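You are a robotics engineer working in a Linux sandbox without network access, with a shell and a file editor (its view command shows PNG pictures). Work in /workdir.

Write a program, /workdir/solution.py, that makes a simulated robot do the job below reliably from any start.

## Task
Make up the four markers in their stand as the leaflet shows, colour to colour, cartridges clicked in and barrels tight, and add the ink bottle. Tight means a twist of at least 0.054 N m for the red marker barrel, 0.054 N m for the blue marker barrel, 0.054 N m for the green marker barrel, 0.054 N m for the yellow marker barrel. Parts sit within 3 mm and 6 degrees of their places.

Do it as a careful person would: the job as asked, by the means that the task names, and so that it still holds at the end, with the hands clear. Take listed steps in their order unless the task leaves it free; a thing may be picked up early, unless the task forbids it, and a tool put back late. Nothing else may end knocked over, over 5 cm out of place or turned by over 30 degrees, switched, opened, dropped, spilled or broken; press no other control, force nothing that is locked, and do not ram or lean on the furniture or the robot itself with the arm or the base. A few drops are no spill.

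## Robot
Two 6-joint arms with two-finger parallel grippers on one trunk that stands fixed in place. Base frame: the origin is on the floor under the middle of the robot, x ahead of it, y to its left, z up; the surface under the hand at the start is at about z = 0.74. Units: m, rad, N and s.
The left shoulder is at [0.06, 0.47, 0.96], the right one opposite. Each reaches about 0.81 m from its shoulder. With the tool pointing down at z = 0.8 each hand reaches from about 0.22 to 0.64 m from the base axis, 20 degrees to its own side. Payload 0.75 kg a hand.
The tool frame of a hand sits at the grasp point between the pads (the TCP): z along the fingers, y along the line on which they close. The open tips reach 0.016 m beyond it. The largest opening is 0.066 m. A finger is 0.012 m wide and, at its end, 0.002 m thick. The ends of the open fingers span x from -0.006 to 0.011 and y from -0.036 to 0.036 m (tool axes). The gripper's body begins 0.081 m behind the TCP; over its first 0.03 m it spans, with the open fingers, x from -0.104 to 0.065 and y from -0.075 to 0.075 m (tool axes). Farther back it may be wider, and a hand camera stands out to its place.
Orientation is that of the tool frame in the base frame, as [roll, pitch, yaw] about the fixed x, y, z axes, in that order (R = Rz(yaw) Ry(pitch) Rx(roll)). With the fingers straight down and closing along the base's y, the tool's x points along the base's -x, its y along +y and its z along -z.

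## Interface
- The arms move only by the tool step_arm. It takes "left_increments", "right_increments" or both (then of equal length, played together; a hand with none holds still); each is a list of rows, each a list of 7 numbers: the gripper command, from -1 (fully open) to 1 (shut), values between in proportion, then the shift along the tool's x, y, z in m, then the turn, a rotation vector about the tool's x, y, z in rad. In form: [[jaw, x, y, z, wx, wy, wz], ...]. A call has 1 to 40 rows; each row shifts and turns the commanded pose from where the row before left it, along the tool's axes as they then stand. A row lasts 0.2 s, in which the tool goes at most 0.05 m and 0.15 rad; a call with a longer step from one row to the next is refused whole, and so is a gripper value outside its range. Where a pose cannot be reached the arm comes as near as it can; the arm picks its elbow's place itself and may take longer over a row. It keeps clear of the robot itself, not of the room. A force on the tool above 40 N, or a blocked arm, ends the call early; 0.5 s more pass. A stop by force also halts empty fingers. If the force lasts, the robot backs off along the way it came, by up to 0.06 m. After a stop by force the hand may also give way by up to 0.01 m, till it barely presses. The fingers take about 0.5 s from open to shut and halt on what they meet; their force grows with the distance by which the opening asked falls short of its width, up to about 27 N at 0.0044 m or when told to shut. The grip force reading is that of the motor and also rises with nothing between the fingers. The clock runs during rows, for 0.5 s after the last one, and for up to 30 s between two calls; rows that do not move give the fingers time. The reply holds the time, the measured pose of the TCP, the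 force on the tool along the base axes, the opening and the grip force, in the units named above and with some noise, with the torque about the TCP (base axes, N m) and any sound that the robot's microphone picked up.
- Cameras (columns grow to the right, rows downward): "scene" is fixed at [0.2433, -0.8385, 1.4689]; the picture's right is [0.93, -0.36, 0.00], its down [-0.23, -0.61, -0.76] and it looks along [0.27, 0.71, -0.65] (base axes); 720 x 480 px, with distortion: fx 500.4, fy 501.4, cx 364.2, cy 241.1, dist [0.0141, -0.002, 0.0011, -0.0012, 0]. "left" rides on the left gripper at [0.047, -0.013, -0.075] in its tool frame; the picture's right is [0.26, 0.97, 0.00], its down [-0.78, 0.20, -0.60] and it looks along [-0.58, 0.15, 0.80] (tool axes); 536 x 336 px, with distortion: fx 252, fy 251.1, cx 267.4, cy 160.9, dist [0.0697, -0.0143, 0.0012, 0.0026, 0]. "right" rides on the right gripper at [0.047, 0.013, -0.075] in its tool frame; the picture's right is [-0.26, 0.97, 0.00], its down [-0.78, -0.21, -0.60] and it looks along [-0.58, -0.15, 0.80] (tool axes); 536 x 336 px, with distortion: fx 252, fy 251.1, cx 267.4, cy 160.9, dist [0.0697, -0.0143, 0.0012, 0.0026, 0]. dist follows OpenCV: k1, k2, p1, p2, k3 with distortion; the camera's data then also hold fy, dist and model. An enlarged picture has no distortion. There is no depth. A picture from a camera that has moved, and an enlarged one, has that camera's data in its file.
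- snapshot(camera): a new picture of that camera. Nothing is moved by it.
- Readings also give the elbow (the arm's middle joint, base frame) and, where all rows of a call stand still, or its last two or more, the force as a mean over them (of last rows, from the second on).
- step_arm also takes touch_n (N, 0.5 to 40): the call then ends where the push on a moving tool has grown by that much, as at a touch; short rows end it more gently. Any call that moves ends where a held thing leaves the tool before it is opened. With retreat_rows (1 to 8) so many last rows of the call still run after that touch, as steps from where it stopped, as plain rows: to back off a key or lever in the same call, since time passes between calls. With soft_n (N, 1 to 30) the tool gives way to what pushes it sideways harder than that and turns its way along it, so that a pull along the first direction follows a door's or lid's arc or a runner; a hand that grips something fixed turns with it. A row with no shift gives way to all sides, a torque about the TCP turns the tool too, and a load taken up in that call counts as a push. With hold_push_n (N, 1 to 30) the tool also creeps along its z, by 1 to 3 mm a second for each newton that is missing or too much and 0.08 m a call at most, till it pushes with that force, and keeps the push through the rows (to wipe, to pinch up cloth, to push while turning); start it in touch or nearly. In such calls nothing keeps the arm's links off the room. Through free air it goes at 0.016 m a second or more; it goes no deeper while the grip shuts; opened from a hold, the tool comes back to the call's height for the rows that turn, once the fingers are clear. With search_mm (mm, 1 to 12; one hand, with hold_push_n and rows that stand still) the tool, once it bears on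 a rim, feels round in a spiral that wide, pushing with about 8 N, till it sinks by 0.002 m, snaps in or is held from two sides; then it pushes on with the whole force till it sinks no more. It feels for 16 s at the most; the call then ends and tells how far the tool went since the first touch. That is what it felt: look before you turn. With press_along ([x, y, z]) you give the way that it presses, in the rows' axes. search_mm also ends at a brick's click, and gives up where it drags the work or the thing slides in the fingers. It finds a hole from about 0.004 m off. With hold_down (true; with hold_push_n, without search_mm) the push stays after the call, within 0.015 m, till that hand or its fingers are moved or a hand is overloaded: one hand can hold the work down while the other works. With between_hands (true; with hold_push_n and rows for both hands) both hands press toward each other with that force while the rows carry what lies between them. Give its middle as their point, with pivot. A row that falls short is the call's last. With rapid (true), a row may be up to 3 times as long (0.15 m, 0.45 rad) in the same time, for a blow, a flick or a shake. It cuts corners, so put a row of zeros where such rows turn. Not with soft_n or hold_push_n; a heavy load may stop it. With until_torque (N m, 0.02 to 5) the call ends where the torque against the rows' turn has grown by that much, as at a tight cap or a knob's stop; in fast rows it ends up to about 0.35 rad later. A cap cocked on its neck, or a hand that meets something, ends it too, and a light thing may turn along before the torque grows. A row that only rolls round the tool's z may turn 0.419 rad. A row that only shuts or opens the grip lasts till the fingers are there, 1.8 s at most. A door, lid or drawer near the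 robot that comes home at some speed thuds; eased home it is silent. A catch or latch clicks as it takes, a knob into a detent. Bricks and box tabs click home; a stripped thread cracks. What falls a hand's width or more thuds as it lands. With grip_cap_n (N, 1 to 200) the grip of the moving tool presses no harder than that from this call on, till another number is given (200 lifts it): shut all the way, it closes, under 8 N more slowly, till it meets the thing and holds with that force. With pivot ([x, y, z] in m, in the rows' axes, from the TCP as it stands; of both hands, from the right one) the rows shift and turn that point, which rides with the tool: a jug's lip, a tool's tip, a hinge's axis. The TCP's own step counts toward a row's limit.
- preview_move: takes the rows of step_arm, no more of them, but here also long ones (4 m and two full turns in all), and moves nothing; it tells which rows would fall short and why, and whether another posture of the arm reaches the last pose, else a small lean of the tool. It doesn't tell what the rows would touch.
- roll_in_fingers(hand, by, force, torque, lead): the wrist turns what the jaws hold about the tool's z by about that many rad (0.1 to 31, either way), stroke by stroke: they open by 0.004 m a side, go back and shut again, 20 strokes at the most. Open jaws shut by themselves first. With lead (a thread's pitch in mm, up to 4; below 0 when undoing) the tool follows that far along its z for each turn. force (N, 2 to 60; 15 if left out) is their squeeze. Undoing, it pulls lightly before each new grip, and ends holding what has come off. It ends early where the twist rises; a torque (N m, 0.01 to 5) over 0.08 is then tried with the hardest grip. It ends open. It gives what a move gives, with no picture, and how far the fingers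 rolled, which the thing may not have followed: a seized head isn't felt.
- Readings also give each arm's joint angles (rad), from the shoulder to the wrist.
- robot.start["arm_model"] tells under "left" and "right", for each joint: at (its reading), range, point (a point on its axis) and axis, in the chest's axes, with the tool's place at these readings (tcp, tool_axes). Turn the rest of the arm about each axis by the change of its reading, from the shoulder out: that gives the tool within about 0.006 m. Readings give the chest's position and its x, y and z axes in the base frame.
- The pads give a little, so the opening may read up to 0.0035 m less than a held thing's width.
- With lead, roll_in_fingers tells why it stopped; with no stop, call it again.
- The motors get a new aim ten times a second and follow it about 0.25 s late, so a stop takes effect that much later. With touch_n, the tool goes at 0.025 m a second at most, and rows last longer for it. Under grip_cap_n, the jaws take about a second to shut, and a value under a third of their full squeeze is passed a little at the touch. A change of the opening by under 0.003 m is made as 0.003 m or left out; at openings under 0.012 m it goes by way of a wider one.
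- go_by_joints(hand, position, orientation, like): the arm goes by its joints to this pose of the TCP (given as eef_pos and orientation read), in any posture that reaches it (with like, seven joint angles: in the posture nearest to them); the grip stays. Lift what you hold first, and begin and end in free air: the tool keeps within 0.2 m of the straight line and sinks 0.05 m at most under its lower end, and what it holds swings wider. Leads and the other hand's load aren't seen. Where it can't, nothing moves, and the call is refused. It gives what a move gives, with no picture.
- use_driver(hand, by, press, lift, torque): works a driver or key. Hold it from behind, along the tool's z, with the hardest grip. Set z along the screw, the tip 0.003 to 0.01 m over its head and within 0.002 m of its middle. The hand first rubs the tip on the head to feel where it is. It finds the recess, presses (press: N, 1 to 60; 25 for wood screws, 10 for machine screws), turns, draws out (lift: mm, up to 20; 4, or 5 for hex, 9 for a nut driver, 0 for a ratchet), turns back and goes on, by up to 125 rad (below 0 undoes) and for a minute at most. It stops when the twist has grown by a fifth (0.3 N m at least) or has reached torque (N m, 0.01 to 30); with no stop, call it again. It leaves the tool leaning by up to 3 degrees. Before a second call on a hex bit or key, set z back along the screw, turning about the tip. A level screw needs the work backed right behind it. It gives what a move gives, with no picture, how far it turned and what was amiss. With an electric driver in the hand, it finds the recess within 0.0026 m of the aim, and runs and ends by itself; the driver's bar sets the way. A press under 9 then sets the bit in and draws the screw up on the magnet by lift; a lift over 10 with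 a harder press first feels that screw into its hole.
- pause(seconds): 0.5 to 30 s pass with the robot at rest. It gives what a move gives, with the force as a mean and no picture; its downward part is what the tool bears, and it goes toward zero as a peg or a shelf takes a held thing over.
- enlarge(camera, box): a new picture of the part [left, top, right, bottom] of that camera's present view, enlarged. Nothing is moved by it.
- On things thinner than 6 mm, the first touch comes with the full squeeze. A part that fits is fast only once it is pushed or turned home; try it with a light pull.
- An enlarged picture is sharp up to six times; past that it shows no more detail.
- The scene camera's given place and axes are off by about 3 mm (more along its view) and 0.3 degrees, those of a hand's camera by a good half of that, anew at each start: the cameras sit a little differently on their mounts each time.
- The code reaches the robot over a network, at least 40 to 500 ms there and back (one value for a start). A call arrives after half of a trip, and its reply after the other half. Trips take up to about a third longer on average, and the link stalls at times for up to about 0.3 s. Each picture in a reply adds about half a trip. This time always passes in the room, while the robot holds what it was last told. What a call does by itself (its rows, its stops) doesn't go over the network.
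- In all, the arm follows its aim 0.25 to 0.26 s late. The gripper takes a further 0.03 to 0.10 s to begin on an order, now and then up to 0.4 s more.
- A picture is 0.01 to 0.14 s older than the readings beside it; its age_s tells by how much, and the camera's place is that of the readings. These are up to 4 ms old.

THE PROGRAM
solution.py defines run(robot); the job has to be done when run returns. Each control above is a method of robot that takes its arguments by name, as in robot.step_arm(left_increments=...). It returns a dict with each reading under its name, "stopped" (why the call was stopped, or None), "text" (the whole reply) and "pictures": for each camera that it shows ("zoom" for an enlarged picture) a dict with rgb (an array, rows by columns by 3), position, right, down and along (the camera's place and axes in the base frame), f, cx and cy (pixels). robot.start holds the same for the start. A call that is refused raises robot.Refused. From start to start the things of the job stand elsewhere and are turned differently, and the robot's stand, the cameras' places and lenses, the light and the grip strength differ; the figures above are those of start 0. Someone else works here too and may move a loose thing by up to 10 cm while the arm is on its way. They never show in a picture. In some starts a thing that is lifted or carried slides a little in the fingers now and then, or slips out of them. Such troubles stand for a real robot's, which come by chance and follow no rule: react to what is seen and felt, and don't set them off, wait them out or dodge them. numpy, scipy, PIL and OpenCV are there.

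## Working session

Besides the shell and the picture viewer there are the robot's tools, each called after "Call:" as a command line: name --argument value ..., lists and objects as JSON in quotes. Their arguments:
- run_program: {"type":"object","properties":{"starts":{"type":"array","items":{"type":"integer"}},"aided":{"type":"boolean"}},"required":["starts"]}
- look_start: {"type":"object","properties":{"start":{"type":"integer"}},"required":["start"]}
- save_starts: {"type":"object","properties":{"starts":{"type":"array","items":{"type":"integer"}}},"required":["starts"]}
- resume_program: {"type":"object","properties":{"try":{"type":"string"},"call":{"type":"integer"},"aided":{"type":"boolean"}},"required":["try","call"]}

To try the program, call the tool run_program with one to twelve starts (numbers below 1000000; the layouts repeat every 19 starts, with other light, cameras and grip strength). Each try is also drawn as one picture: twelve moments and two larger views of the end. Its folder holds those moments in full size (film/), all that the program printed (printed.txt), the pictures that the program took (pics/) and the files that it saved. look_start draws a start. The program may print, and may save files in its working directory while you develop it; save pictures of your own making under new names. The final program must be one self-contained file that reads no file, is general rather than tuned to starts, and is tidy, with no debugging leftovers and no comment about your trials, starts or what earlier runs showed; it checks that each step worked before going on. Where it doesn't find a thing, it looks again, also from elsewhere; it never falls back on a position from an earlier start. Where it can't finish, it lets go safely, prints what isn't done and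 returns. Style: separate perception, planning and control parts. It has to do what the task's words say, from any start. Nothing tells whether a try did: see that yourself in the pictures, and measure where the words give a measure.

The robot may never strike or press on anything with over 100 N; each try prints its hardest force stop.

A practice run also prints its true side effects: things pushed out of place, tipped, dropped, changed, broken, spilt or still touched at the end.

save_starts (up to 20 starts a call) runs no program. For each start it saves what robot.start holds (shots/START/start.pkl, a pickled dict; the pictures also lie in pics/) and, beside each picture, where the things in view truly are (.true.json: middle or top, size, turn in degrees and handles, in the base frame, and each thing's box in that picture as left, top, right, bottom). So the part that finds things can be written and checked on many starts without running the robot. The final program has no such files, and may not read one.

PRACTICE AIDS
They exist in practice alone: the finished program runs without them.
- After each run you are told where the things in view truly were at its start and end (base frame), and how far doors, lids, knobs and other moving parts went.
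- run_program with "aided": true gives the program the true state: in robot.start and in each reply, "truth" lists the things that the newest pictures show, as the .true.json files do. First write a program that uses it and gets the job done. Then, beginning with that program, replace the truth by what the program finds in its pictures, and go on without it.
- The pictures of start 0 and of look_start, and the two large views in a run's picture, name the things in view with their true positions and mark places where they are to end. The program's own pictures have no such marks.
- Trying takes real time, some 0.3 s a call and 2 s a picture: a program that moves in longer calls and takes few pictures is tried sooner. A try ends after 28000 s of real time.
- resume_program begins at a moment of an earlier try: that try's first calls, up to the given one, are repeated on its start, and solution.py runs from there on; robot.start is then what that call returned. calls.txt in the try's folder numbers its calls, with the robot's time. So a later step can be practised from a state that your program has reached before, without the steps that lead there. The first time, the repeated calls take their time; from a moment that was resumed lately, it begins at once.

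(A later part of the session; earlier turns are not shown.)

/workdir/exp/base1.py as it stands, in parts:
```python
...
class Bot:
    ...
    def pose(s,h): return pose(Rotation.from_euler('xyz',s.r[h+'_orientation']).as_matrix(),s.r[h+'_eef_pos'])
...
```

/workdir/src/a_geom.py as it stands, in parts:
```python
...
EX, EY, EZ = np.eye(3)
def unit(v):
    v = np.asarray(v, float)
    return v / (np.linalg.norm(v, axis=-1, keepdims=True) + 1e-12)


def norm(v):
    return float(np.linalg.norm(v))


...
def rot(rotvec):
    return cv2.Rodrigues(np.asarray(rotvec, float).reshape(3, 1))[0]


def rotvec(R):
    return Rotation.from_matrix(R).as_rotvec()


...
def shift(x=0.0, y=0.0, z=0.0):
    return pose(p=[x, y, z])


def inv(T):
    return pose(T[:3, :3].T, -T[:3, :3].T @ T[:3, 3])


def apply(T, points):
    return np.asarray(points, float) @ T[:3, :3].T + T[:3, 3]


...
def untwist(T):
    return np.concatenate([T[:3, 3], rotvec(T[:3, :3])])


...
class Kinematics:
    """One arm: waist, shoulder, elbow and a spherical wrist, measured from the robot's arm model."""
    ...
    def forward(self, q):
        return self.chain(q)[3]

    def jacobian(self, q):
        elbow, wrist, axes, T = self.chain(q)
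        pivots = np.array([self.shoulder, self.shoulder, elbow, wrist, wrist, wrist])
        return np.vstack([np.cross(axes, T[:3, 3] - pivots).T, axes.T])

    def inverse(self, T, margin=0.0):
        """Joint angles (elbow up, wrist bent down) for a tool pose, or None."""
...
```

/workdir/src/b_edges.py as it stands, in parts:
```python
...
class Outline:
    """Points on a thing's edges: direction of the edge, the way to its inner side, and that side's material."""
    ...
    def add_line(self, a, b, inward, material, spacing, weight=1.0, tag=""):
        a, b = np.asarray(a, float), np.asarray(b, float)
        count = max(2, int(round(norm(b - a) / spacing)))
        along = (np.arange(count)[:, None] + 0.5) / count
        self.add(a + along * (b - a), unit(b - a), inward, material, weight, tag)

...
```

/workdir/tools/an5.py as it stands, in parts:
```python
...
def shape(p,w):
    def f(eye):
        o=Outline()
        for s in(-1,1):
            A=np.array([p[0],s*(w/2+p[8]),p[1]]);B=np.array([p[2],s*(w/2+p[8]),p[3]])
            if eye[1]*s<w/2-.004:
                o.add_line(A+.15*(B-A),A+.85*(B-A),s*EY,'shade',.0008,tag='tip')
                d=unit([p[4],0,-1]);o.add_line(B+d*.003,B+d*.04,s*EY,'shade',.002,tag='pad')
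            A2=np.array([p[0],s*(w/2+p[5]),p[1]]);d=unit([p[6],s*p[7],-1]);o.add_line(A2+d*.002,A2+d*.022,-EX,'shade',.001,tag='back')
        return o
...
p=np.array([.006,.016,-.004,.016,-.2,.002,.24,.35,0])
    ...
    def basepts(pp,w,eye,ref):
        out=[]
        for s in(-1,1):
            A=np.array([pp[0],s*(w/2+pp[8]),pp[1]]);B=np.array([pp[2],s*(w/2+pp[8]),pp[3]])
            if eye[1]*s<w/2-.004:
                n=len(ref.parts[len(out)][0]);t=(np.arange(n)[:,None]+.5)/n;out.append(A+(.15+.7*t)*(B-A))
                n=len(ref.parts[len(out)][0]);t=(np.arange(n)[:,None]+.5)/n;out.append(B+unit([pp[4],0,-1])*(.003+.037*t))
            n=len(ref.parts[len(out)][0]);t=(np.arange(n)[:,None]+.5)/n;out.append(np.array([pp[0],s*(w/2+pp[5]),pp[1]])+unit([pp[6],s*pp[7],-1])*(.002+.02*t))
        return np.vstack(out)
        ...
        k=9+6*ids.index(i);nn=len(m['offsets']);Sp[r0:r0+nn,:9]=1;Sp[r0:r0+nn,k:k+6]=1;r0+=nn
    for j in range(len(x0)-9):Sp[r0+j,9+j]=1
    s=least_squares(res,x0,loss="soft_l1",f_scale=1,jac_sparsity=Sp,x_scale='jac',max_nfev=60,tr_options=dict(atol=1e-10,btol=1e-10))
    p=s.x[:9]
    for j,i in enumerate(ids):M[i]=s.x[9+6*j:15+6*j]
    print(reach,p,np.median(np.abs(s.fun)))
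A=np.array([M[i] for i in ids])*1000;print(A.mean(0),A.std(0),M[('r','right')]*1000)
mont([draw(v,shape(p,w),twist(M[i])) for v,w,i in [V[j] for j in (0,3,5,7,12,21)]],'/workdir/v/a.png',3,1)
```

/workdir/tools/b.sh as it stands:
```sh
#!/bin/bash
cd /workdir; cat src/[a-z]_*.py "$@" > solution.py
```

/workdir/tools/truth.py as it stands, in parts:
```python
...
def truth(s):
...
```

View /workdir/v/a.png

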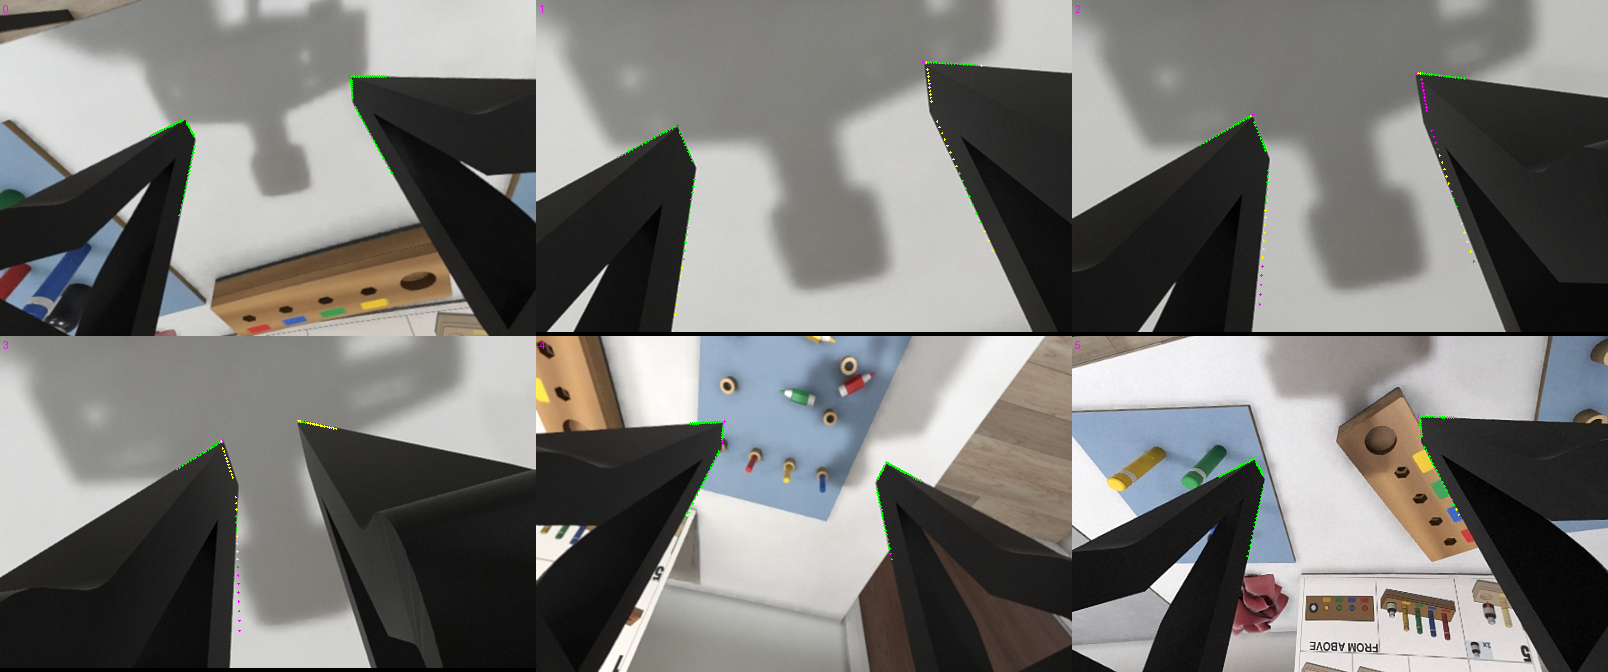

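```bash
cd /workdir; python3 - <<'E'
s=open('tools/an5.py').read()
s=s.replace("d=unit([p[4],0,-1])","d=unit([p[4],s*p[9],-1])").replace("unit([pp[4],0,-1])","unit([pp[4],s*pp[9],-1])")
s=s.replace("B=np.array([p[2],s*(w/2+p[8]),p[3]])","B=np.array([p[2],s*(w/2+p[10]),p[3]])").replace("B=np.array([pp[2],s*(w/2+pp[8]),pp[3]])","B=np.array([pp[2],s*(w/2+pp[10]),pp[3]])")
s=s.replace(".35,0])",".35,0,0,0])").replace("k=9+","k=11+").replace("x[:9]","x[:11]").replace("x[9:]","x[11:]").replace(":9]=1",":11]=1").replace("len(x0)-9","len(x0)-11").replace("9+j]","11+j]").replace("9+6*j:15+6*j","11+6*j:17+6*j")
s=s.replace("print(A.mean(0),A.std(0)","print([(h,A[[i[1]==h for i in ids]].mean(0),A[[i[1]==h for i in ids]].std(0)) for h in('left','right')]")
open('tools/an5.py','w').write(s)
E
time python3 tools/an5.py | tail -4
```

```text
4 [ 0.008   0.0176 -0.0017  0.0172 -0.3617  0.0019  0.2054  0.418   0.0001  0.1002 -0.0001] 0.10350158557539828
2 [ 0.008   0.0176 -0.0017  0.0172 -0.3606  0.0019  0.2046  0.4194  0.0001  0.0998 -0.0001] 0.09860678082963953
2 [ 0.008   0.0176 -0.0017  0.0172 -0.3606  0.0019  0.2046  0.4192  0.0001  0.0998 -0.0001] 0.09751242501976114
[('left', array([-0.4868,  0.1407,  0.1067,  0.2452, -0.1298,  0.8942]), array([1.1527, 1.4148, 1.8674, 0.8448, 0.1607, 1.8577])), ('right', array([ 0.6113, -0.2464, -0.0823, -0.0272,  0.1592, -1.1782]), array([1.6501, 1.4068, 1.4914, 1.619 , 0.5103, 1.5774]))] [ 1.3626  1.8379  0.8516 -5.9532  2.2211 -4.6047]
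real	0m8.819s
user	0m8.923s
sys	0m0.093s
```

```bash
cd /workdir; cat >> src/c_shapes.py <<'E'

TIP_Z, TIP_X = 0.0174, (-0.0017, 0.0080)
TIP_MIDDLE = 0.003
FINGER_SPREAD = {"camera side": 0.205, "far side": 0.36, "back": 0.42, "pad": 0.10}


def finger_outline(eye, opening):
    """The straight edges at the ends of the two fingers, in the tool frame."""
    outline = Outline()
    for side in (-1, 1):
        near = np.array([TIP_X[1], side * opening / 2, TIP_Z + 0.0002])
        far = np.array([TIP_X[0], side * opening / 2, TIP_Z - 0.0002])
        if side * eye[1] < opening / 2 - 0.004:
            outline.add_line(near + 0.15 * (far - near), near + 0.85 * (far - near), side * EY, "shade", 0.0008)
            run = unit([-FINGER_SPREAD["far side"], side * FINGER_SPREAD["pad"], -1])
            outline.add_line(far + run * 0.003, far + run * 0.04, side * EY, "shade", 0.002)
        run = unit([FINGER_SPREAD["camera side"], side * FINGER_SPREAD["back"], -1])
        start = near + side * EY * 0.0019
        outline.add_line(start + run * 0.002, start + run * 0.022, -EX, "shade", 0.001)
    return outline


def finger_corners(opening, side, length=0.05):
    """Corners of the wedge that one finger's last part fills."""
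    corners = []
    for h in (0.0, length):
        for x in (TIP_X[0] - FINGER_SPREAD["far side"] * h, TIP_X[1] + FINGER_SPREAD["camera side"] * h):
            for y in (FINGER_SPREAD["pad"] * h, 0.002 + FINGER_SPREAD["back"] * h):
                corners.append([x, side * (opening / 2 + y), TIP_Z - h])
    return np.array(corners)


def finger_mask(view, tool, opening):
    """Pixels that the fingers of the hand at `tool` cover in a picture, with a small rim."""
    mask = np.zeros(view.rgb.shape[:2], np.uint8)
    for side in (-1, 1):
        knuckle = [[x, side * (opening / 2 + y), z] for x, z in ((0.031, -0.050), (0.024, -0.037), (0.0, -0.037),
                   (-0.025, -0.07), (0.01, -0.07)) for y in (0.006, 0.033)]
        for corners in (finger_corners(opening, side, 0.07), np.array(knuckle)):
            pixels = np.clip(view.pixels(apply(tool, corners)), -4000, 4000)
            cv2.fillConvexPoly(mask, cv2.convexHull(np.round(pixels).astype(np.int32)), 1)
    rim = 2 * int(2 + view.focal[0] / 250) + 1
    return cv2.dilate(mask, np.ones((rim, rim), np.uint8)).astype(np.float32)

E
cat > src/f_control.py <<'E'

# ======================================================================
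# Control: one arm, with its joints' friction and zero errors made up for
# ======================================================================

FULL_OPENING = 0.066
FRICTION_BAND = np.array([0.0024, 0.015, 0.006, 0.002, 0.0035, 0.0033])   # rad that a joint lags its aim
STIFFNESS = np.array([43.0, 265.0, 227.0, 10.0, 37.0, 10.0])             # N m per rad
STILL = [0.0] * 6


class Arm:
    """Moves one hand. All poses are true ones: the readings, corrected by the joints' zero errors."""

    def __init__(self, link, name, kinematics):
        self.link, self.name, self.kin = link, name, kinematics
        self.zero_error = np.zeros(6)
        self.mount = None
        self.jaw = -1.0
        self.slack = np.zeros(6)
        self.aim = self.read_joints()

    def reading(self, key):
        return self.link.state[f"{self.name}_{key}"]

    def read_pose(self):
        return pose(Rotation.from_euler("xyz", self.reading("orientation")).as_matrix(), self.reading("eef_pos"))

    def read_joints(self):
        """The coarse joint readings, sharpened by the finer reading of the tool's pose."""
        q = np.array(self.reading("joint angles"), float)[[0, 1, 3, 4, 5, 6]]
        model, read = self.kin.forward(q), self.read_pose()
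        scale = np.array([1e4] * 3 + [2e3] * 3)
        gap = np.concatenate([read[:3, 3] - model[:3, 3], rotvec(read[:3, :3] @ model[:3, :3].T)]) * scale
        J = self.kin.jacobian(q) * scale[:, None]
        return q + np.linalg.solve(J.T @ J + np.eye(6) * 1e6, J.T @ gap)

    @property
    def joints(self):
        return self.read_joints() + self.zero_error

    @property
    def tool(self):
        return self.kin.forward(self.joints)

    @property
    def opening(self):
        return float(self.reading("gripper_width"))

    def solve(self, T):
        q = self.kin.inverse(T)
        if q is None:
            raise Trouble("a pose is out of reach")
        return q

    def send(self, aims, rest=1, **options):
        """Play joint aims as rows, then rest. Returns whether the call ran to its end."""
        rows, last = [], self.kin.forward(self.aim)
        before, planned = self.read_joints(), self.aim
        for aim in aims:
            goal = self.kin.forward(aim)
            step = untwist(inv(last) @ goal)
            parts = int(max(norm(step[:3]) / 0.048, norm(step[3:]) / 0.145)) + 1
            for k in range(1, parts + 1):
                nxt = self.kin.forward(planned + (aim - planned) * k / parts)
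                rows.append(untwist(inv(last) @ nxt).tolist())
                last = nxt
            planned = aim
        rows = [[self.jaw] + row for row in rows + [STILL] * rest]
        stopped = None
        for first in range(0, len(rows), 40):
            stopped = self.link.call("step_arm", **{f"{self.name}_increments": rows[first:first + 40]}, **options)["stopped"]
            if stopped:
                break
        self.aim = planned
        return not stopped

    def follow(self, path, rest=2, **options):
        """Run through true joint angles, leading each joint by its friction."""
        here = self.joints
        lag = self.aim - self.read_joints()
        bias = lag - FRICTION_BAND * self.slack
        aims, slack, anchor = [], self.slack.copy(), here.copy()
        for q in path:
            moved = np.abs(q - anchor) > 0.0007
            slack = np.where(moved, np.sign(q - anchor), slack)
            anchor = np.where(moved, q, anchor)
            aims.append(q - self.zero_error + bias + FRICTION_BAND * slack)
        done = self.send(aims, rest, **options)
        self.slack = slack
        return done

    def line(self, goal, step=0.02, turn=0.12):
        start = self.tool
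        move, spin = goal[:3, 3] - start[:3, 3], rotvec(start[:3, :3].T @ goal[:3, :3])
        count = max(1, math.ceil(max(norm(move) / step, norm(spin) / turn)))
        return [self.solve(pose(start[:3, :3] @ rot(spin * k / count), start[:3, 3] + move * k / count))
                for k in range(1, count + 1)]

    def glide(self, goal, step=0.02, **options):
        return self.follow(self.line(goal, step), **options)

    def swing(self, q, **options):
        here = self.joints
        count = int(np.abs((q - here) / [0.07, 0.07, 0.09, 0.14, 0.14, 0.14]).max()) + 1
        return self.follow([here + (q - here) * k / count for k in range(1, count + 1)], **options)

    def grip(self, opening, rest=4, **options):
        self.jaw = float(np.clip(1 - 2 * opening / FULL_OPENING, -1, 1))
        return self.send([], rest, **options)

E
cat > exp/base2.py <<'E'
import pickle
np.set_printoptions(precision=4,suppress=True,linewidth=200)
DOWN=np.diag([-1.,1,-1])
class Trouble(Exception): pass
def tool(az,tilt=0.,spin=0.):
    return rot(EZ*az)@rot(-EY*tilt)@DOWN@rot(EZ*spin)
class Link:
    def __init__(s,robot): s.robot=robot;s.state=robot.start;s.log=[];s.truth={};s.note(robot.start,'start',{})
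    def note(s,r,n,k):
        if 'time_s' in r:s.state=r
        for t in (r.get('truth') or []): s.truth[t['name']]=t
        s.log.append((n,dict(r),k));return r
    def call(s,n,**k):
        r=s.note(getattr(s.robot,n)(**k),n,k)
        for key in r:
            if 'reach' in key or 'sound' in key or 'stopped in' in key: print('   !',key,r[key])
        return r
    def save(s): pickle.dump(s.log,open('log.pkl','wb'))
def mm(T): return (untwist(T)*[1000,1000,1000,57.3,57.3,57.3]).round(1)
def show(a,tag,goal=None):
    T=a.tool
    print(tag,a.link.state['time_s'],T[:3,3],'' if goal is None else ('err',((T[:3,3]-goal[:3,3])*1000).round(1).tolist(),round(np.degrees(norm(rotvec(T[:3,:3].T@goal[:3,:3]))),2)),'lag',((a.aim-a.read_joints())*1000).round(0),'F',a.reading('force'),a.reading('ft_torque'),'w',a.opening,a.reading('gripper_force'))
E
cat > exp/e4.py <<'E'
def run(robot):
    k=Link(robot);rng=np.random.default_rng(0)
    A={h:Arm(k,h,Kinematics(robot.start['arm_model'][h],np.array([0,0,.96]))) for h in('left','right')}
    a=A['right']
    for p,tilt in [([.31,-.2,.86],0),([.42,-.06,.87],0),([.45,0,.87],.7)]:
        G=pose(tool(.8,tilt),p)
        a.swing(a.solve(G));show(a,'swing',G)
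        for i in range(2): a.glide(G);show(a,' fix',G)
        for i in range(5):
            G=shift(*rng.normal(0,.002,3))@G
            for i in range(2): a.glide(G);show(a,' small' if i==0 else '   fix',G)
        for i in range(3):
            G=shift(z=-.015)@G;a.glide(G,.005);show(a,' down',G)
        G=shift(z=.05)@G;a.glide(G,.01);show(a,' up',G)
    a.grip(0)
    for p,tilt in [([.31,-.15,.78],0),([.33,-.1,.78],.6)]:
        G=pose(tool(.8,tilt),p)
        a.swing(a.solve(shift(z=.1)@G));a.glide(G);show(a,'over',G)
        G=shift(z=-.028)@G;a.glide(G,.003);show(a,'touch',G)
        q=a.read_joints();a0=a.aim.copy()
        for F in(5,10,15,20,25,10,0):
            a.send([a0+a.kin.jacobian(q).T@[0,0,-F,0,0,0]/STIFFNESS],3);show(a,f' push{F}',G)
            print('      tau',a.kin.jacobian(q).T@np.r_[a.reading('force'),a.reading('ft_torque')],'want',a.kin.jacobian(q).T@[0,0,F,0,0,0])
        a.glide(shift(z=.08)@G)
    k.save()
E
tools/b.sh exp/base2.py exp/e4.py
```

```text
(no output)
```

Call:
run_program --starts '[12]' --aided true

```text
start 12: the program ran to its end; ended at 118 s after 74 calls; force stops 0; side effects: none; picture: runs/007_start12/film.png
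truly, at the start (base frame, m): marker stand middle [0.587, -0.179, 0.76], turned 99.0 degrees; red nib unit middle [0.338, 0.095, 0.756], turned -58.0 degrees; blue nib unit middle [0.385, 0.093, 0.756], turned 179.0 degrees; green nib unit middle [0.417, 0.173, 0.756], turned 154.0 degrees; yellow nib unit middle [0.262, 0.179, 0.748], turned -18.0 degrees; ink bottle middle [0.524, -0.494, 0.779], turned 29.0 degrees; red ink cartridge middle [0.509, 0.123, 0.779], turned -92.0 degrees; red marker barrel middle [0.458, -0.525, 0.789], turned -82.0 degrees; blue ink cartridge middle [0.513, 0.238, 0.779], turned -92.0 degrees; blue marker barrel middle [0.446, -0.436, 0.789], turned -82.0 degrees; green ink cartridge middle [0.507, 0.065, 0.779], turned -92.0 degrees; green marker barrel middle [0.362, -0.447, 0.789], turned -82.0 degrees; yellow ink cartridge middle [0.511, 0.18, 0.779], turned -92.0 degrees; yellow marker barrel middle [0.374, -0.536, 0.789], turned -82.0 degrees; parts board middle [0.455, 0.155, 0.753], turned -92.0 degrees; parts board middle [0.471, -0.503, 0.752], turned -82.0 degrees
truly, at the end (base frame, m): marker stand middle [0.587, -0.179, 0.76], turned 99.0 degrees; red nib unit middle [0.338, 0.095, 0.756], turned -58.0 degrees; blue nib unit middle [0.385, 0.093, 0.756], turned 179.0 degrees; green nib unit middle [0.417, 0.173, 0.756], turned 154.0 degrees; yellow nib unit middle [0.262, 0.179, 0.748], turned -18.0 degrees; ink bottle middle [0.524, -0.494, 0.779], turned 29.0 degrees; red ink cartridge middle [0.509, 0.123, 0.779], turned -92.0 degrees; red marker barrel middle [0.458, -0.525, 0.789], turned -82.0 degrees; blue ink cartridge middle [0.513, 0.238, 0.779], turned -92.0 degrees; blue marker barrel middle [0.446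, -0.436, 0.789], turned -82.0 degrees; green ink cartridge middle [0.507, 0.065, 0.779], turned -92.0 degrees; green marker barrel middle [0.362, -0.447, 0.789], turned -82.0 degrees; yellow ink cartridge middle [0.511, 0.18, 0.779], turned -92.0 degrees; yellow marker barrel middle [0.374, -0.536, 0.789], turned -82.0 degrees; parts board middle [0.455, 0.155, 0.753], turned -92.0 degrees; parts board middle [0.471, -0.503, 0.752], turned -82.0 degrees
2.   8. -10.  -5.] F [-4.4, -7.4, 12.6] [0.07, -0.01, -0.09] w 0.0 25.6
      tau [-0.5196 -3.4181  1.1291 -0.0472  1.6555  0.09  ] want [0. 0. 0. 0. 0. 0.]
over 102.8 [ 0.331  -0.1005  0.7839] ('err', [1.0, -0.5, 3.9], np.float64(0.38)) lag [  -1.   17.   13. -104.    1.  106.] F [0.8, 1.0, 1.4] [0.0, 0.03, -0.04] w 0.0 25.5
touch 106.1 [ 0.3281 -0.0987  0.7546] ('err', [-1.9, 1.3, 2.6], np.float64(0.69)) lag [  3.  25.  -5. -40.   4.  40.] F [-8.4, -13.2, 17.7] [-0.25, 0.29, -0.01] w 0.0 26.1
 push5 107.5 [ 0.3283 -0.0986  0.7544] ('err', [-1.7, 1.4, 2.4], np.float64(0.68)) lag [  3.  33.   2. -39. -10.  42.] F [-8.6, -15.9, 20.5] [-0.05, -0.28, -0.04] w 0.0 25.5
      tau [-1.1098 -5.7945  2.5029  0.0765  0.2429 -0.1029] want [ 0.     -2.2881 -1.2524 -0.0439  0.4893 -0.    ]
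 push10 109.0 [ 0.3282 -0.0984  0.7544] ('err', [-1.8, 1.6, 2.4], np.float64(0.58)) lag [  3.  42.  10. -63. -18.  70.] F [-6.9, -11.7, 23.9] [-0.03, -0.43, -0.06] w 0.0 25.6
      tau [-0.6349 -8.3622 -0.3597 -0.0844  1.1551 -0.141 ] want [ 0.     -4.5762 -2.5048 -0.0878  0.9786 -0.    ]
 push15 110.4 [ 0.3286 -0.0988  0.7544] ('err', [-1.4, 1.2, 2.4], np.float64(1.29)) lag [  9.  51.  17. -24. -19.  30.] F [-0.9, -7.7, 25.8] [0.0, -0.34, -0.2] w 0.0 25.8
      tau [ -1.9304 -10.5722  -3.671    0.0195   2.4717   0.0232] want [ 0.     -6.8643 -3.7572 -0.1316  1.468  -0.    ]
 push20 111.9 [ 0.3286 -0.0992  0.754 ] ('err', [-1.4, 0.8, 2.0], np.float64(1.59)) lag [ 12.  60.  22.  17. -29.  -7.] F [0.6, -7.2, 29.0] [0.11, -0.53, -0.02] w 0.0 25.7
      tau [ -2.1733 -12.4887  -5.2045  -0.2114   3.2134  -0.1611] want [ 0.     -9.1523 -5.0096 -0.1755  1.9573 -0.    ]
 push25 113.4 [ 0.3285 -0.0992  0.754 ] ('err', [-1.5, 0.8, 2.0], np.float64(1.59)) lag [ 11.  69.  30. -20. -36.  35.] F [4.2, -0.6, 29.1] [0.28, -0.63, -0.19] w 0.0 25.7
      tau [ -1.9104 -14.2703  -8.6508  -0.1981   4.2587   0.0033] want [  0.     -11.4404  -6.2619  -0.2194   2.4466  -0.    ]
 push10 114.8 [ 0.3285 -0.0991  0.754 ] ('err', [-1.5, 0.9, 2.0], np.float64(1.42)) lag [ 11.  42.   8.  33.  -9. -29.] F [-2.0, -6.5, 22.1] [-0.2, 0.23, -0.07] w 0.0 25.9
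      tau [-1.0702 -8.4791 -2.4332  0.0612  1.3468  0.0754] want [ 0.     -4.5762 -2.5048 -0.0878  0.9786 -0.    ]
 push0 116.3 [ 0.3286 -0.0978  0.7546] ('err', [-1.4, 2.2, 2.6], np.float64(0.99)) lag [ 4. 23. -4.  2.  0. -1.] F [-3.7, -7.5, 12.8] [-0.19, 0.37, 0.11] w 0.0 25.2
      tau [-0.527  -3.7905  0.7276  0.0489 -0.0612 -0.0105] want [0. 0. 0. 0. 0. 0.]
```

```bash
cd /workdir; sed 's/  */ /g' runs/007*/printed.txt | awk '{ if ($0 ~ /push|tau|touch|over/) print; else {sub(/ F .*/,""); sub(/\[[^]]*\] \(.err.,/,""); print} }' | cut -c1-190 | head -84
```

```text
swing 2.4  [-1.1, -1.6, 0.1], np.float64(0.29)) lag [ 2. 19. -0. 4. -3. -9.]
 fix 3.7  [-0.4, 0.2, -1.3], np.float64(0.45)) lag [ 2. 15. -12. 1. -3. -1.]
 fix 4.9  [1.1, 0.6, -0.6], np.float64(0.21)) lag [ 2. -17. -10. -0. 1. 3.]
 small 6.2  [-0.0, 0.5, 0.5], np.float64(0.13)) lag [ -3. -17. -9. 3. 8. -2.]
 fix 7.5  [-0.0, -1.0, -0.6], np.float64(0.39)) lag [-0. 13. 1. 1. 8. 3.]
 small 8.7  [-0.5, -0.9, -0.3], np.float64(0.31)) lag [ -0. -18. 1. -1. 4. -3.]
 fix 10.0  [-1.1, 0.4, -0.3], np.float64(0.34)) lag [ -4. -18. 0. 4. -5. -7.]
 small 11.2  [2.5, 0.6, 1.0], np.float64(0.42)) lag [ 1. 11. -6. 2. -4. -2.]
 fix 12.5  [0.7, 1.8, 0.8], np.float64(0.38)) lag [ 4. -20. 10. -4. 4. 9.]
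 small 13.9  [-0.0, -0.2, 0.3], np.float64(0.15)) lag [ 4. -19. 10. -2. -5. 6.]
 fix 15.2  [0.1, 0.2, -0.4], np.float64(0.24)) lag [ 3. 12. 8. 4. 1. -3.]
 small 16.5  [0.6, 0.1, -0.1], np.float64(0.22)) lag [ 5. -21. 11. 2. -2. 9.]
 fix 17.7  [-0.5, 0.6, 0.0], np.float64(0.33)) lag [ 1. -21. 12. 1. -3. -1.]
 down 19.6  [-0.8, -0.3, -0.1], np.float64(0.13)) lag [ -6. 10. 10. 7. -4. -11.]
 down 21.3  [0.9, -0.5, 0.6], np.float64(0.24)) lag [-1. 11. 10. 2. -4. -4.]
 down 23.1  [-0.7, -0.8, -0.1], np.float64(0.3)) lag [ 1. 14. 5. 5. 0. -5.]
 up 25.4  [-0.8, -0.9, -1.6], np.float64(0.42)) lag [ -4. -19. -9. 11. 7. -9.]
swing 28.6  [-0.4, -0.9, -2.9], np.float64(0.46)) lag [ 3. 10. -17. 4. 13. 0.]
 fix 29.9  [0.7, -0.8, 0.9], np.float64(0.16)) lag [ 6. -21. -13. -2. 7. 3.]
 fix 31.1  [0.5, 0.2, 1.2], np.float64(0.14)) lag [ 6. -21. 4. 0. -3. 3.]
 small 32.4  [-0.8, 1.0, -4.3], np.float64(0.24)) lag [ 2. -28. 3. 7. 3. -1.]
 fix 33.6  [-0.3, -0.2, -1.4], np.float64(0.51)) lag [ -1. -34. -3. 1. 3. -4.]
 small 34.9  [1.3, 0.1, 3.4], np.float64(0.3)) lag [ 6. -1. 2. -4. -1. 7.]
 fix 36.2  [0.1, 0.3, -0.2], np.float64(0.42)) lag [ 4. 0. 12. 3. -4. 3.]
 small 37.4  [0.1, 0.5, 1.8], np.float64(0.18)) lag [-1. 1. 4. 6. -1. -1.]
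 fix 38.7  [0.3, -0.1, -0.4], np.float64(0.29)) lag [ 0. -3. 22. 2. -13. 8.]
 small 39.9  [-0.7, 0.1, 0.6], np.float64(0.22)) lag [ -0. 0. 7. -3. -13. 4.]
 fix 41.2  [1.0, 0.8, 0.5], np.float64(0.49)) lag [ 0. 2. 5. -3. -5. 1.]
 small 42.5  [-3.5, -3.4, -5.6], np.float64(1.09)) lag [ 3. -28. -2. -1. 4. -1.]
 fix 43.7  [-0.7, 0.2, 2.6], np.float64(0.44)) lag [ -4. -23. -15. 7. 1. -4.]
 down 45.6  [1.4, 2.2, 2.7], np.float64(0.51)) lag [-5. 7. 8. 6. -7. 4.]
 down 47.4  [0.8, 0.5, -1.4], np.float64(0.32)) lag [-3. 0. 15. 3. -9. 3.]
 down 49.1  [0.5, 0.1, 2.6], np.float64(0.41)) lag [ 4. 7. 11. -5. -6. -1.]
 up 51.1  [-2.0, -2.3, -8.8], np.float64(0.74)) lag [ 3. -29. -20. -3. 13. 6.]
swing 53.8  [2.6, 1.0, 2.5], np.float64(0.12)) lag [ 5. -32. 7. -7. -6. 11.]
 fix 55.1  [-0.3, 0.5, 0.3], np.float64(0.13)) lag [ 3. -32. 8. 3. -6. 1.]
 fix 56.3  [-0.4, 0.5, 0.3], np.float64(0.08)) lag [ -3. -32. 8. 11. -6. -10.]
 small 57.6  [0.4, 0.2, 0.5], np.float64(0.14)) lag [ 1. -32. 10. 14. -8. -10.]
 fix 58.9  [-0.0, -0.1, 0.4], np.float64(0.12)) lag [ 1. -31. 10. 24. -9. -24.]
 small 60.2  [-0.8, 0.2, 1.2], np.float64(0.24)) lag [ -4. 2. -4. 14. -1. -13.]
 fix 61.4  [0.3, -0.2, 1.4], np.float64(0.19)) lag [-2. 5. -5. -1. -1. 5.]
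 small 62.7  [1.2, -0.4, -0.5], np.float64(0.27)) lag [ 4. -28. 12. 1. -5. 8.]
 fix 63.9  [0.2, 0.9, -1.1], np.float64(0.37)) lag [ 4. -31. 11. 6. -3. 3.]
 small 65.2  [-2.4, -1.0, -3.6], np.float64(0.74)) lag [ -4. -34. -4. 9. -4. -11.]
 fix 66.4  [0.4, 0.0, 1.0], np.float64(0.28)) lag [ -5. -32. -4. 20. -10. -20.]
 small 67.7  [-0.6, 1.0, 4.7], np.float64(0.58)) lag [ -6. 7. -8. 22. 2. -22.]
 fix 68.9  [1.0, 1.3, -0.1], np.float64(0.19)) lag [ -6. 1. 4. 16. -6. -14.]
 down 70.8  [1.7, -2.2, 1.1], np.float64(0.48)) lag [-0. 6. 9. 2. -5. -1.]
 down 72.7  [-0.3, 0.1, 1.7], np.float64(0.19)) lag [ 5. 10. 9. -12. -8. 13.]
 down 74.5  [-0.7, 0.5, -0.2], np.float64(0.37)) lag [ 1. 9. 8. 17. -8. -14.]
 up 76.8  [-0.5, -1.1, -6.4], np.float64(0.71)) lag [ -1. -30. -6. 5. -0. -1.]
over 83.1 [ 0.3136 -0.1529 0.7829] ('err', [3.6, -2.9, 2.9], np.float64(0.51)) lag [ 4. 9. 11. -1. -3. 7.] F [1.5, 2.3, 4.2] [-0.25, 0.2, -0.02] w 0.0 25.6
touch 86.4 [ 0.3085 -0.1497 0.755 ] ('err', [-1.5, 0.3, 3.0], np.float64(0.27)) lag [ 5. 16. -0. 3. -14. -1.] F [-7.0, -10.2, 10.0] [0.01, 0.05, -0.05] w 0.0 25.4
 push5 87.9 [ 0.3085 -0.1497 0.7549] ('err', [-1.5, 0.3, 2.9], np.float64(0.27)) lag [ 5. 24. 4. 3. -14. -1.] F [-1.3, -4.1, 15.7] [-0.26, 0.27, -0.04] w 0.0 25.8
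 tau [-0.6425 -5.1666 -0.9678 -0.1319 1.1902 0.0388] want [ 0. -2.0272 -0.9755 -0.0017 0.0038 -0. ]
 push10 89.3 [ 0.3085 -0.1496 0.7548] ('err', [-1.5, 0.4, 2.8], np.float64(0.25)) lag [ 4. 31. 8. 4. -12. -3.] F [1.8, -0.9, 22.8] [-0.34, 0.34, -0.04] w 0.0 25.9
 tau [-0.8403 -8.8468 -4.1376 -0.1966 0.4177 0.0385] want [ 0. -4.0543 -1.9509 -0.0035 0.0076 -0. ]
 push15 90.8 [ 0.3085 -0.1497 0.7548] ('err', [-1.5, 0.3, 2.8], np.float64(0.09)) lag [ 5. 40. 9. 2. -9. 1.] F [-3.0, -3.5, 24.6] [-0.1, 0.02, -0.03] w 0.0 25.9
 tau [ 0.0612 -8.9385 -2.7421 0.0167 1.0297 0.0299] want [ 0. -6.0815 -2.9264 -0.0052 0.0115 -0. ]
 push20 92.2 [ 0.3084 -0.1497 0.7548] ('err', [-1.6, 0.3, 2.8], np.float64(0.2)) lag [ 4. 48. 14. 5. -9. -3.] F [0.2, -0.5, 27.3] [-0.24, 0.28, -0.04] w 0.0 25.8
 tau [ -0.2283 -10.6512 -4.8483 0.0088 0.4367 0.0388] want [ 0. -8.1087 -3.9019 -0.007 0.0153 -0. ]
 push25 93.7 [ 0.3084 -0.1496 0.7547] ('err', [-1.6, 0.4, 2.7], np.float64(0.22)) lag [ 4. 55. 18. 5. -9. -4.] F [-2.3, -2.9, 33.1] [0.01, 0.05, -0.03] w 0.0 25.6
 tau [ -0.0139 -12.6384 -4.8546 0.0483 0.7871 0.0298] want [ 0. -10.1359 -4.8773 -0.0087 0.0191 -0. ]
 push10 95.2 [ 0.3084 -0.1496 0.7549] ('err', [-1.6, 0.4, 2.9], np.float64(0.23)) lag [ 4. 33. 5. 5. -9. -4.] F [-6.3, -8.4, 19.5] [0.15, -0.18, 0.04] w 0.0 26.0
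 tau [-0.0295 -5.9824 0.4498 -0.0865 1.883 -0.0392] want [ 0. -4.0543 -1.9509 -0.0035 0.0076 -0. ]
 push0 96.6 [ 0.3085 -0.1496 0.7549] ('err', [-1.5, 0.4, 2.9], np.float64(0.38)) lag [ 3. 17. -2. 8. -10. -5.] F [-4.4, -7.4, 12.6] [0.07, -0.01, -0.09] w 0.0 25.6
 tau [-0.5196 -3.4181 1.1291 -0.0472 1.6555 0.09 ] want [0. 0. 0. 0. 0. 0.]
over 102.8 [ 0.331 -0.1005 0.7839] ('err', [1.0, -0.5, 3.9], np.float64(0.38)) lag [ -1. 17. 13. -104. 1. 106.] F [0.8, 1.0, 1.4] [0.0, 0.03, -0.04] w 0.0 25.5
touch 106.1 [ 0.3281 -0.0987 0.7546] ('err', [-1.9, 1.3, 2.6], np.float64(0.69)) lag [ 3. 25. -5. -40. 4. 40.] F [-8.4, -13.2, 17.7] [-0.25, 0.29, -0.01] w 0.0 26.1
 push5 107.5 [ 0.3283 -0.0986 0.7544] ('err', [-1.7, 1.4, 2.4], np.float64(0.68)) lag [ 3. 33. 2. -39. -10. 42.] F [-8.6, -15.9, 20.5] [-0.05, -0.28, -0.04] w 0.0 25.5
 tau [-1.1098 -5.7945 2.5029 0.0765 0.2429 -0.1029] want [ 0. -2.2881 -1.2524 -0.0439 0.4893 -0. ]
 push10 109.0 [ 0.3282 -0.0984 0.7544] ('err', [-1.8, 1.6, 2.4], np.float64(0.58)) lag [ 3. 42. 10. -63. -18. 70.] F [-6.9, -11.7, 23.9] [-0.03, -0.43, -0.06] w 0.0 25.6
 tau [-0.6349 -8.3622 -0.3597 -0.0844 1.1551 -0.141 ] want [ 0. -4.5762 -2.5048 -0.0878 0.9786 -0. ]
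 push15 110.4 [ 0.3286 -0.0988 0.7544] ('err', [-1.4, 1.2, 2.4], np.float64(1.29)) lag [ 9. 51. 17. -24. -19. 30.] F [-0.9, -7.7, 25.8] [0.0, -0.34, -0.2] w 0.0 25.8
 tau [ -1.9304 -10.5722 -3.671 0.0195 2.4717 0.0232] want [ 0. -6.8643 -3.7572 -0.1316 1.468 -0. ]
 push20 111.9 [ 0.3286 -0.0992 0.754 ] ('err', [-1.4, 0.8, 2.0], np.float64(1.59)) lag [ 12. 60. 22. 17. -29. -7.] F [0.6, -7.2, 29.0] [0.11, -0.53, -0.02] w 0.0 25.7
 tau [ -2.1733 -12.4887 -5.2045 -0.2114 3.2134 -0.1611] want [ 0. -9.1523 -5.0096 -0.1755 1.9573 -0. ]
 push25 113.4 [ 0.3285 -0.0992 0.754 ] ('err', [-1.5, 0.8, 2.0], np.float64(1.59)) lag [ 11. 69. 30. -20. -36. 35.] F [4.2, -0.6, 29.1] [0.28, -0.63, -0.19] w 0.0 25.7
 tau [ -1.9104 -14.2703 -8.6508 -0.1981 4.2587 0.0033] want [ 0. -11.4404 -6.2619 -0.2194 2.4466 -0. ]
 push10 114.8 [ 0.3285 -0.0991 0.754 ] ('err', [-1.5, 0.9, 2.0], np.float64(1.42)) lag [ 11. 42. 8. 33. -9. -29.] F [-2.0, -6.5, 22.1] [-0.2, 0.23, -0.07] w 0.0 25.9
 tau [-1.0702 -8.4791 -2.4332 0.0612 1.3468 0.0754] want [ 0. -4.5762 -2.5048 -0.0878 0.9786 -0. ]
 push0 116.3 [ 0.3286 -0.0978 0.7546] ('err', [-1.4, 2.2, 2.6], np.float64(0.99)) lag [ 4. 23. -4. 2. 0. -1.] F [-3.7, -7.5, 12.8] [-0.19, 0.37, 0.11] w 0.0 25.2
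 tau [-0.527 -3.7905 0.7276 0.0489 -0.0612 -0.0105] want [0. 0. 0. 0. 0. 0.]
```

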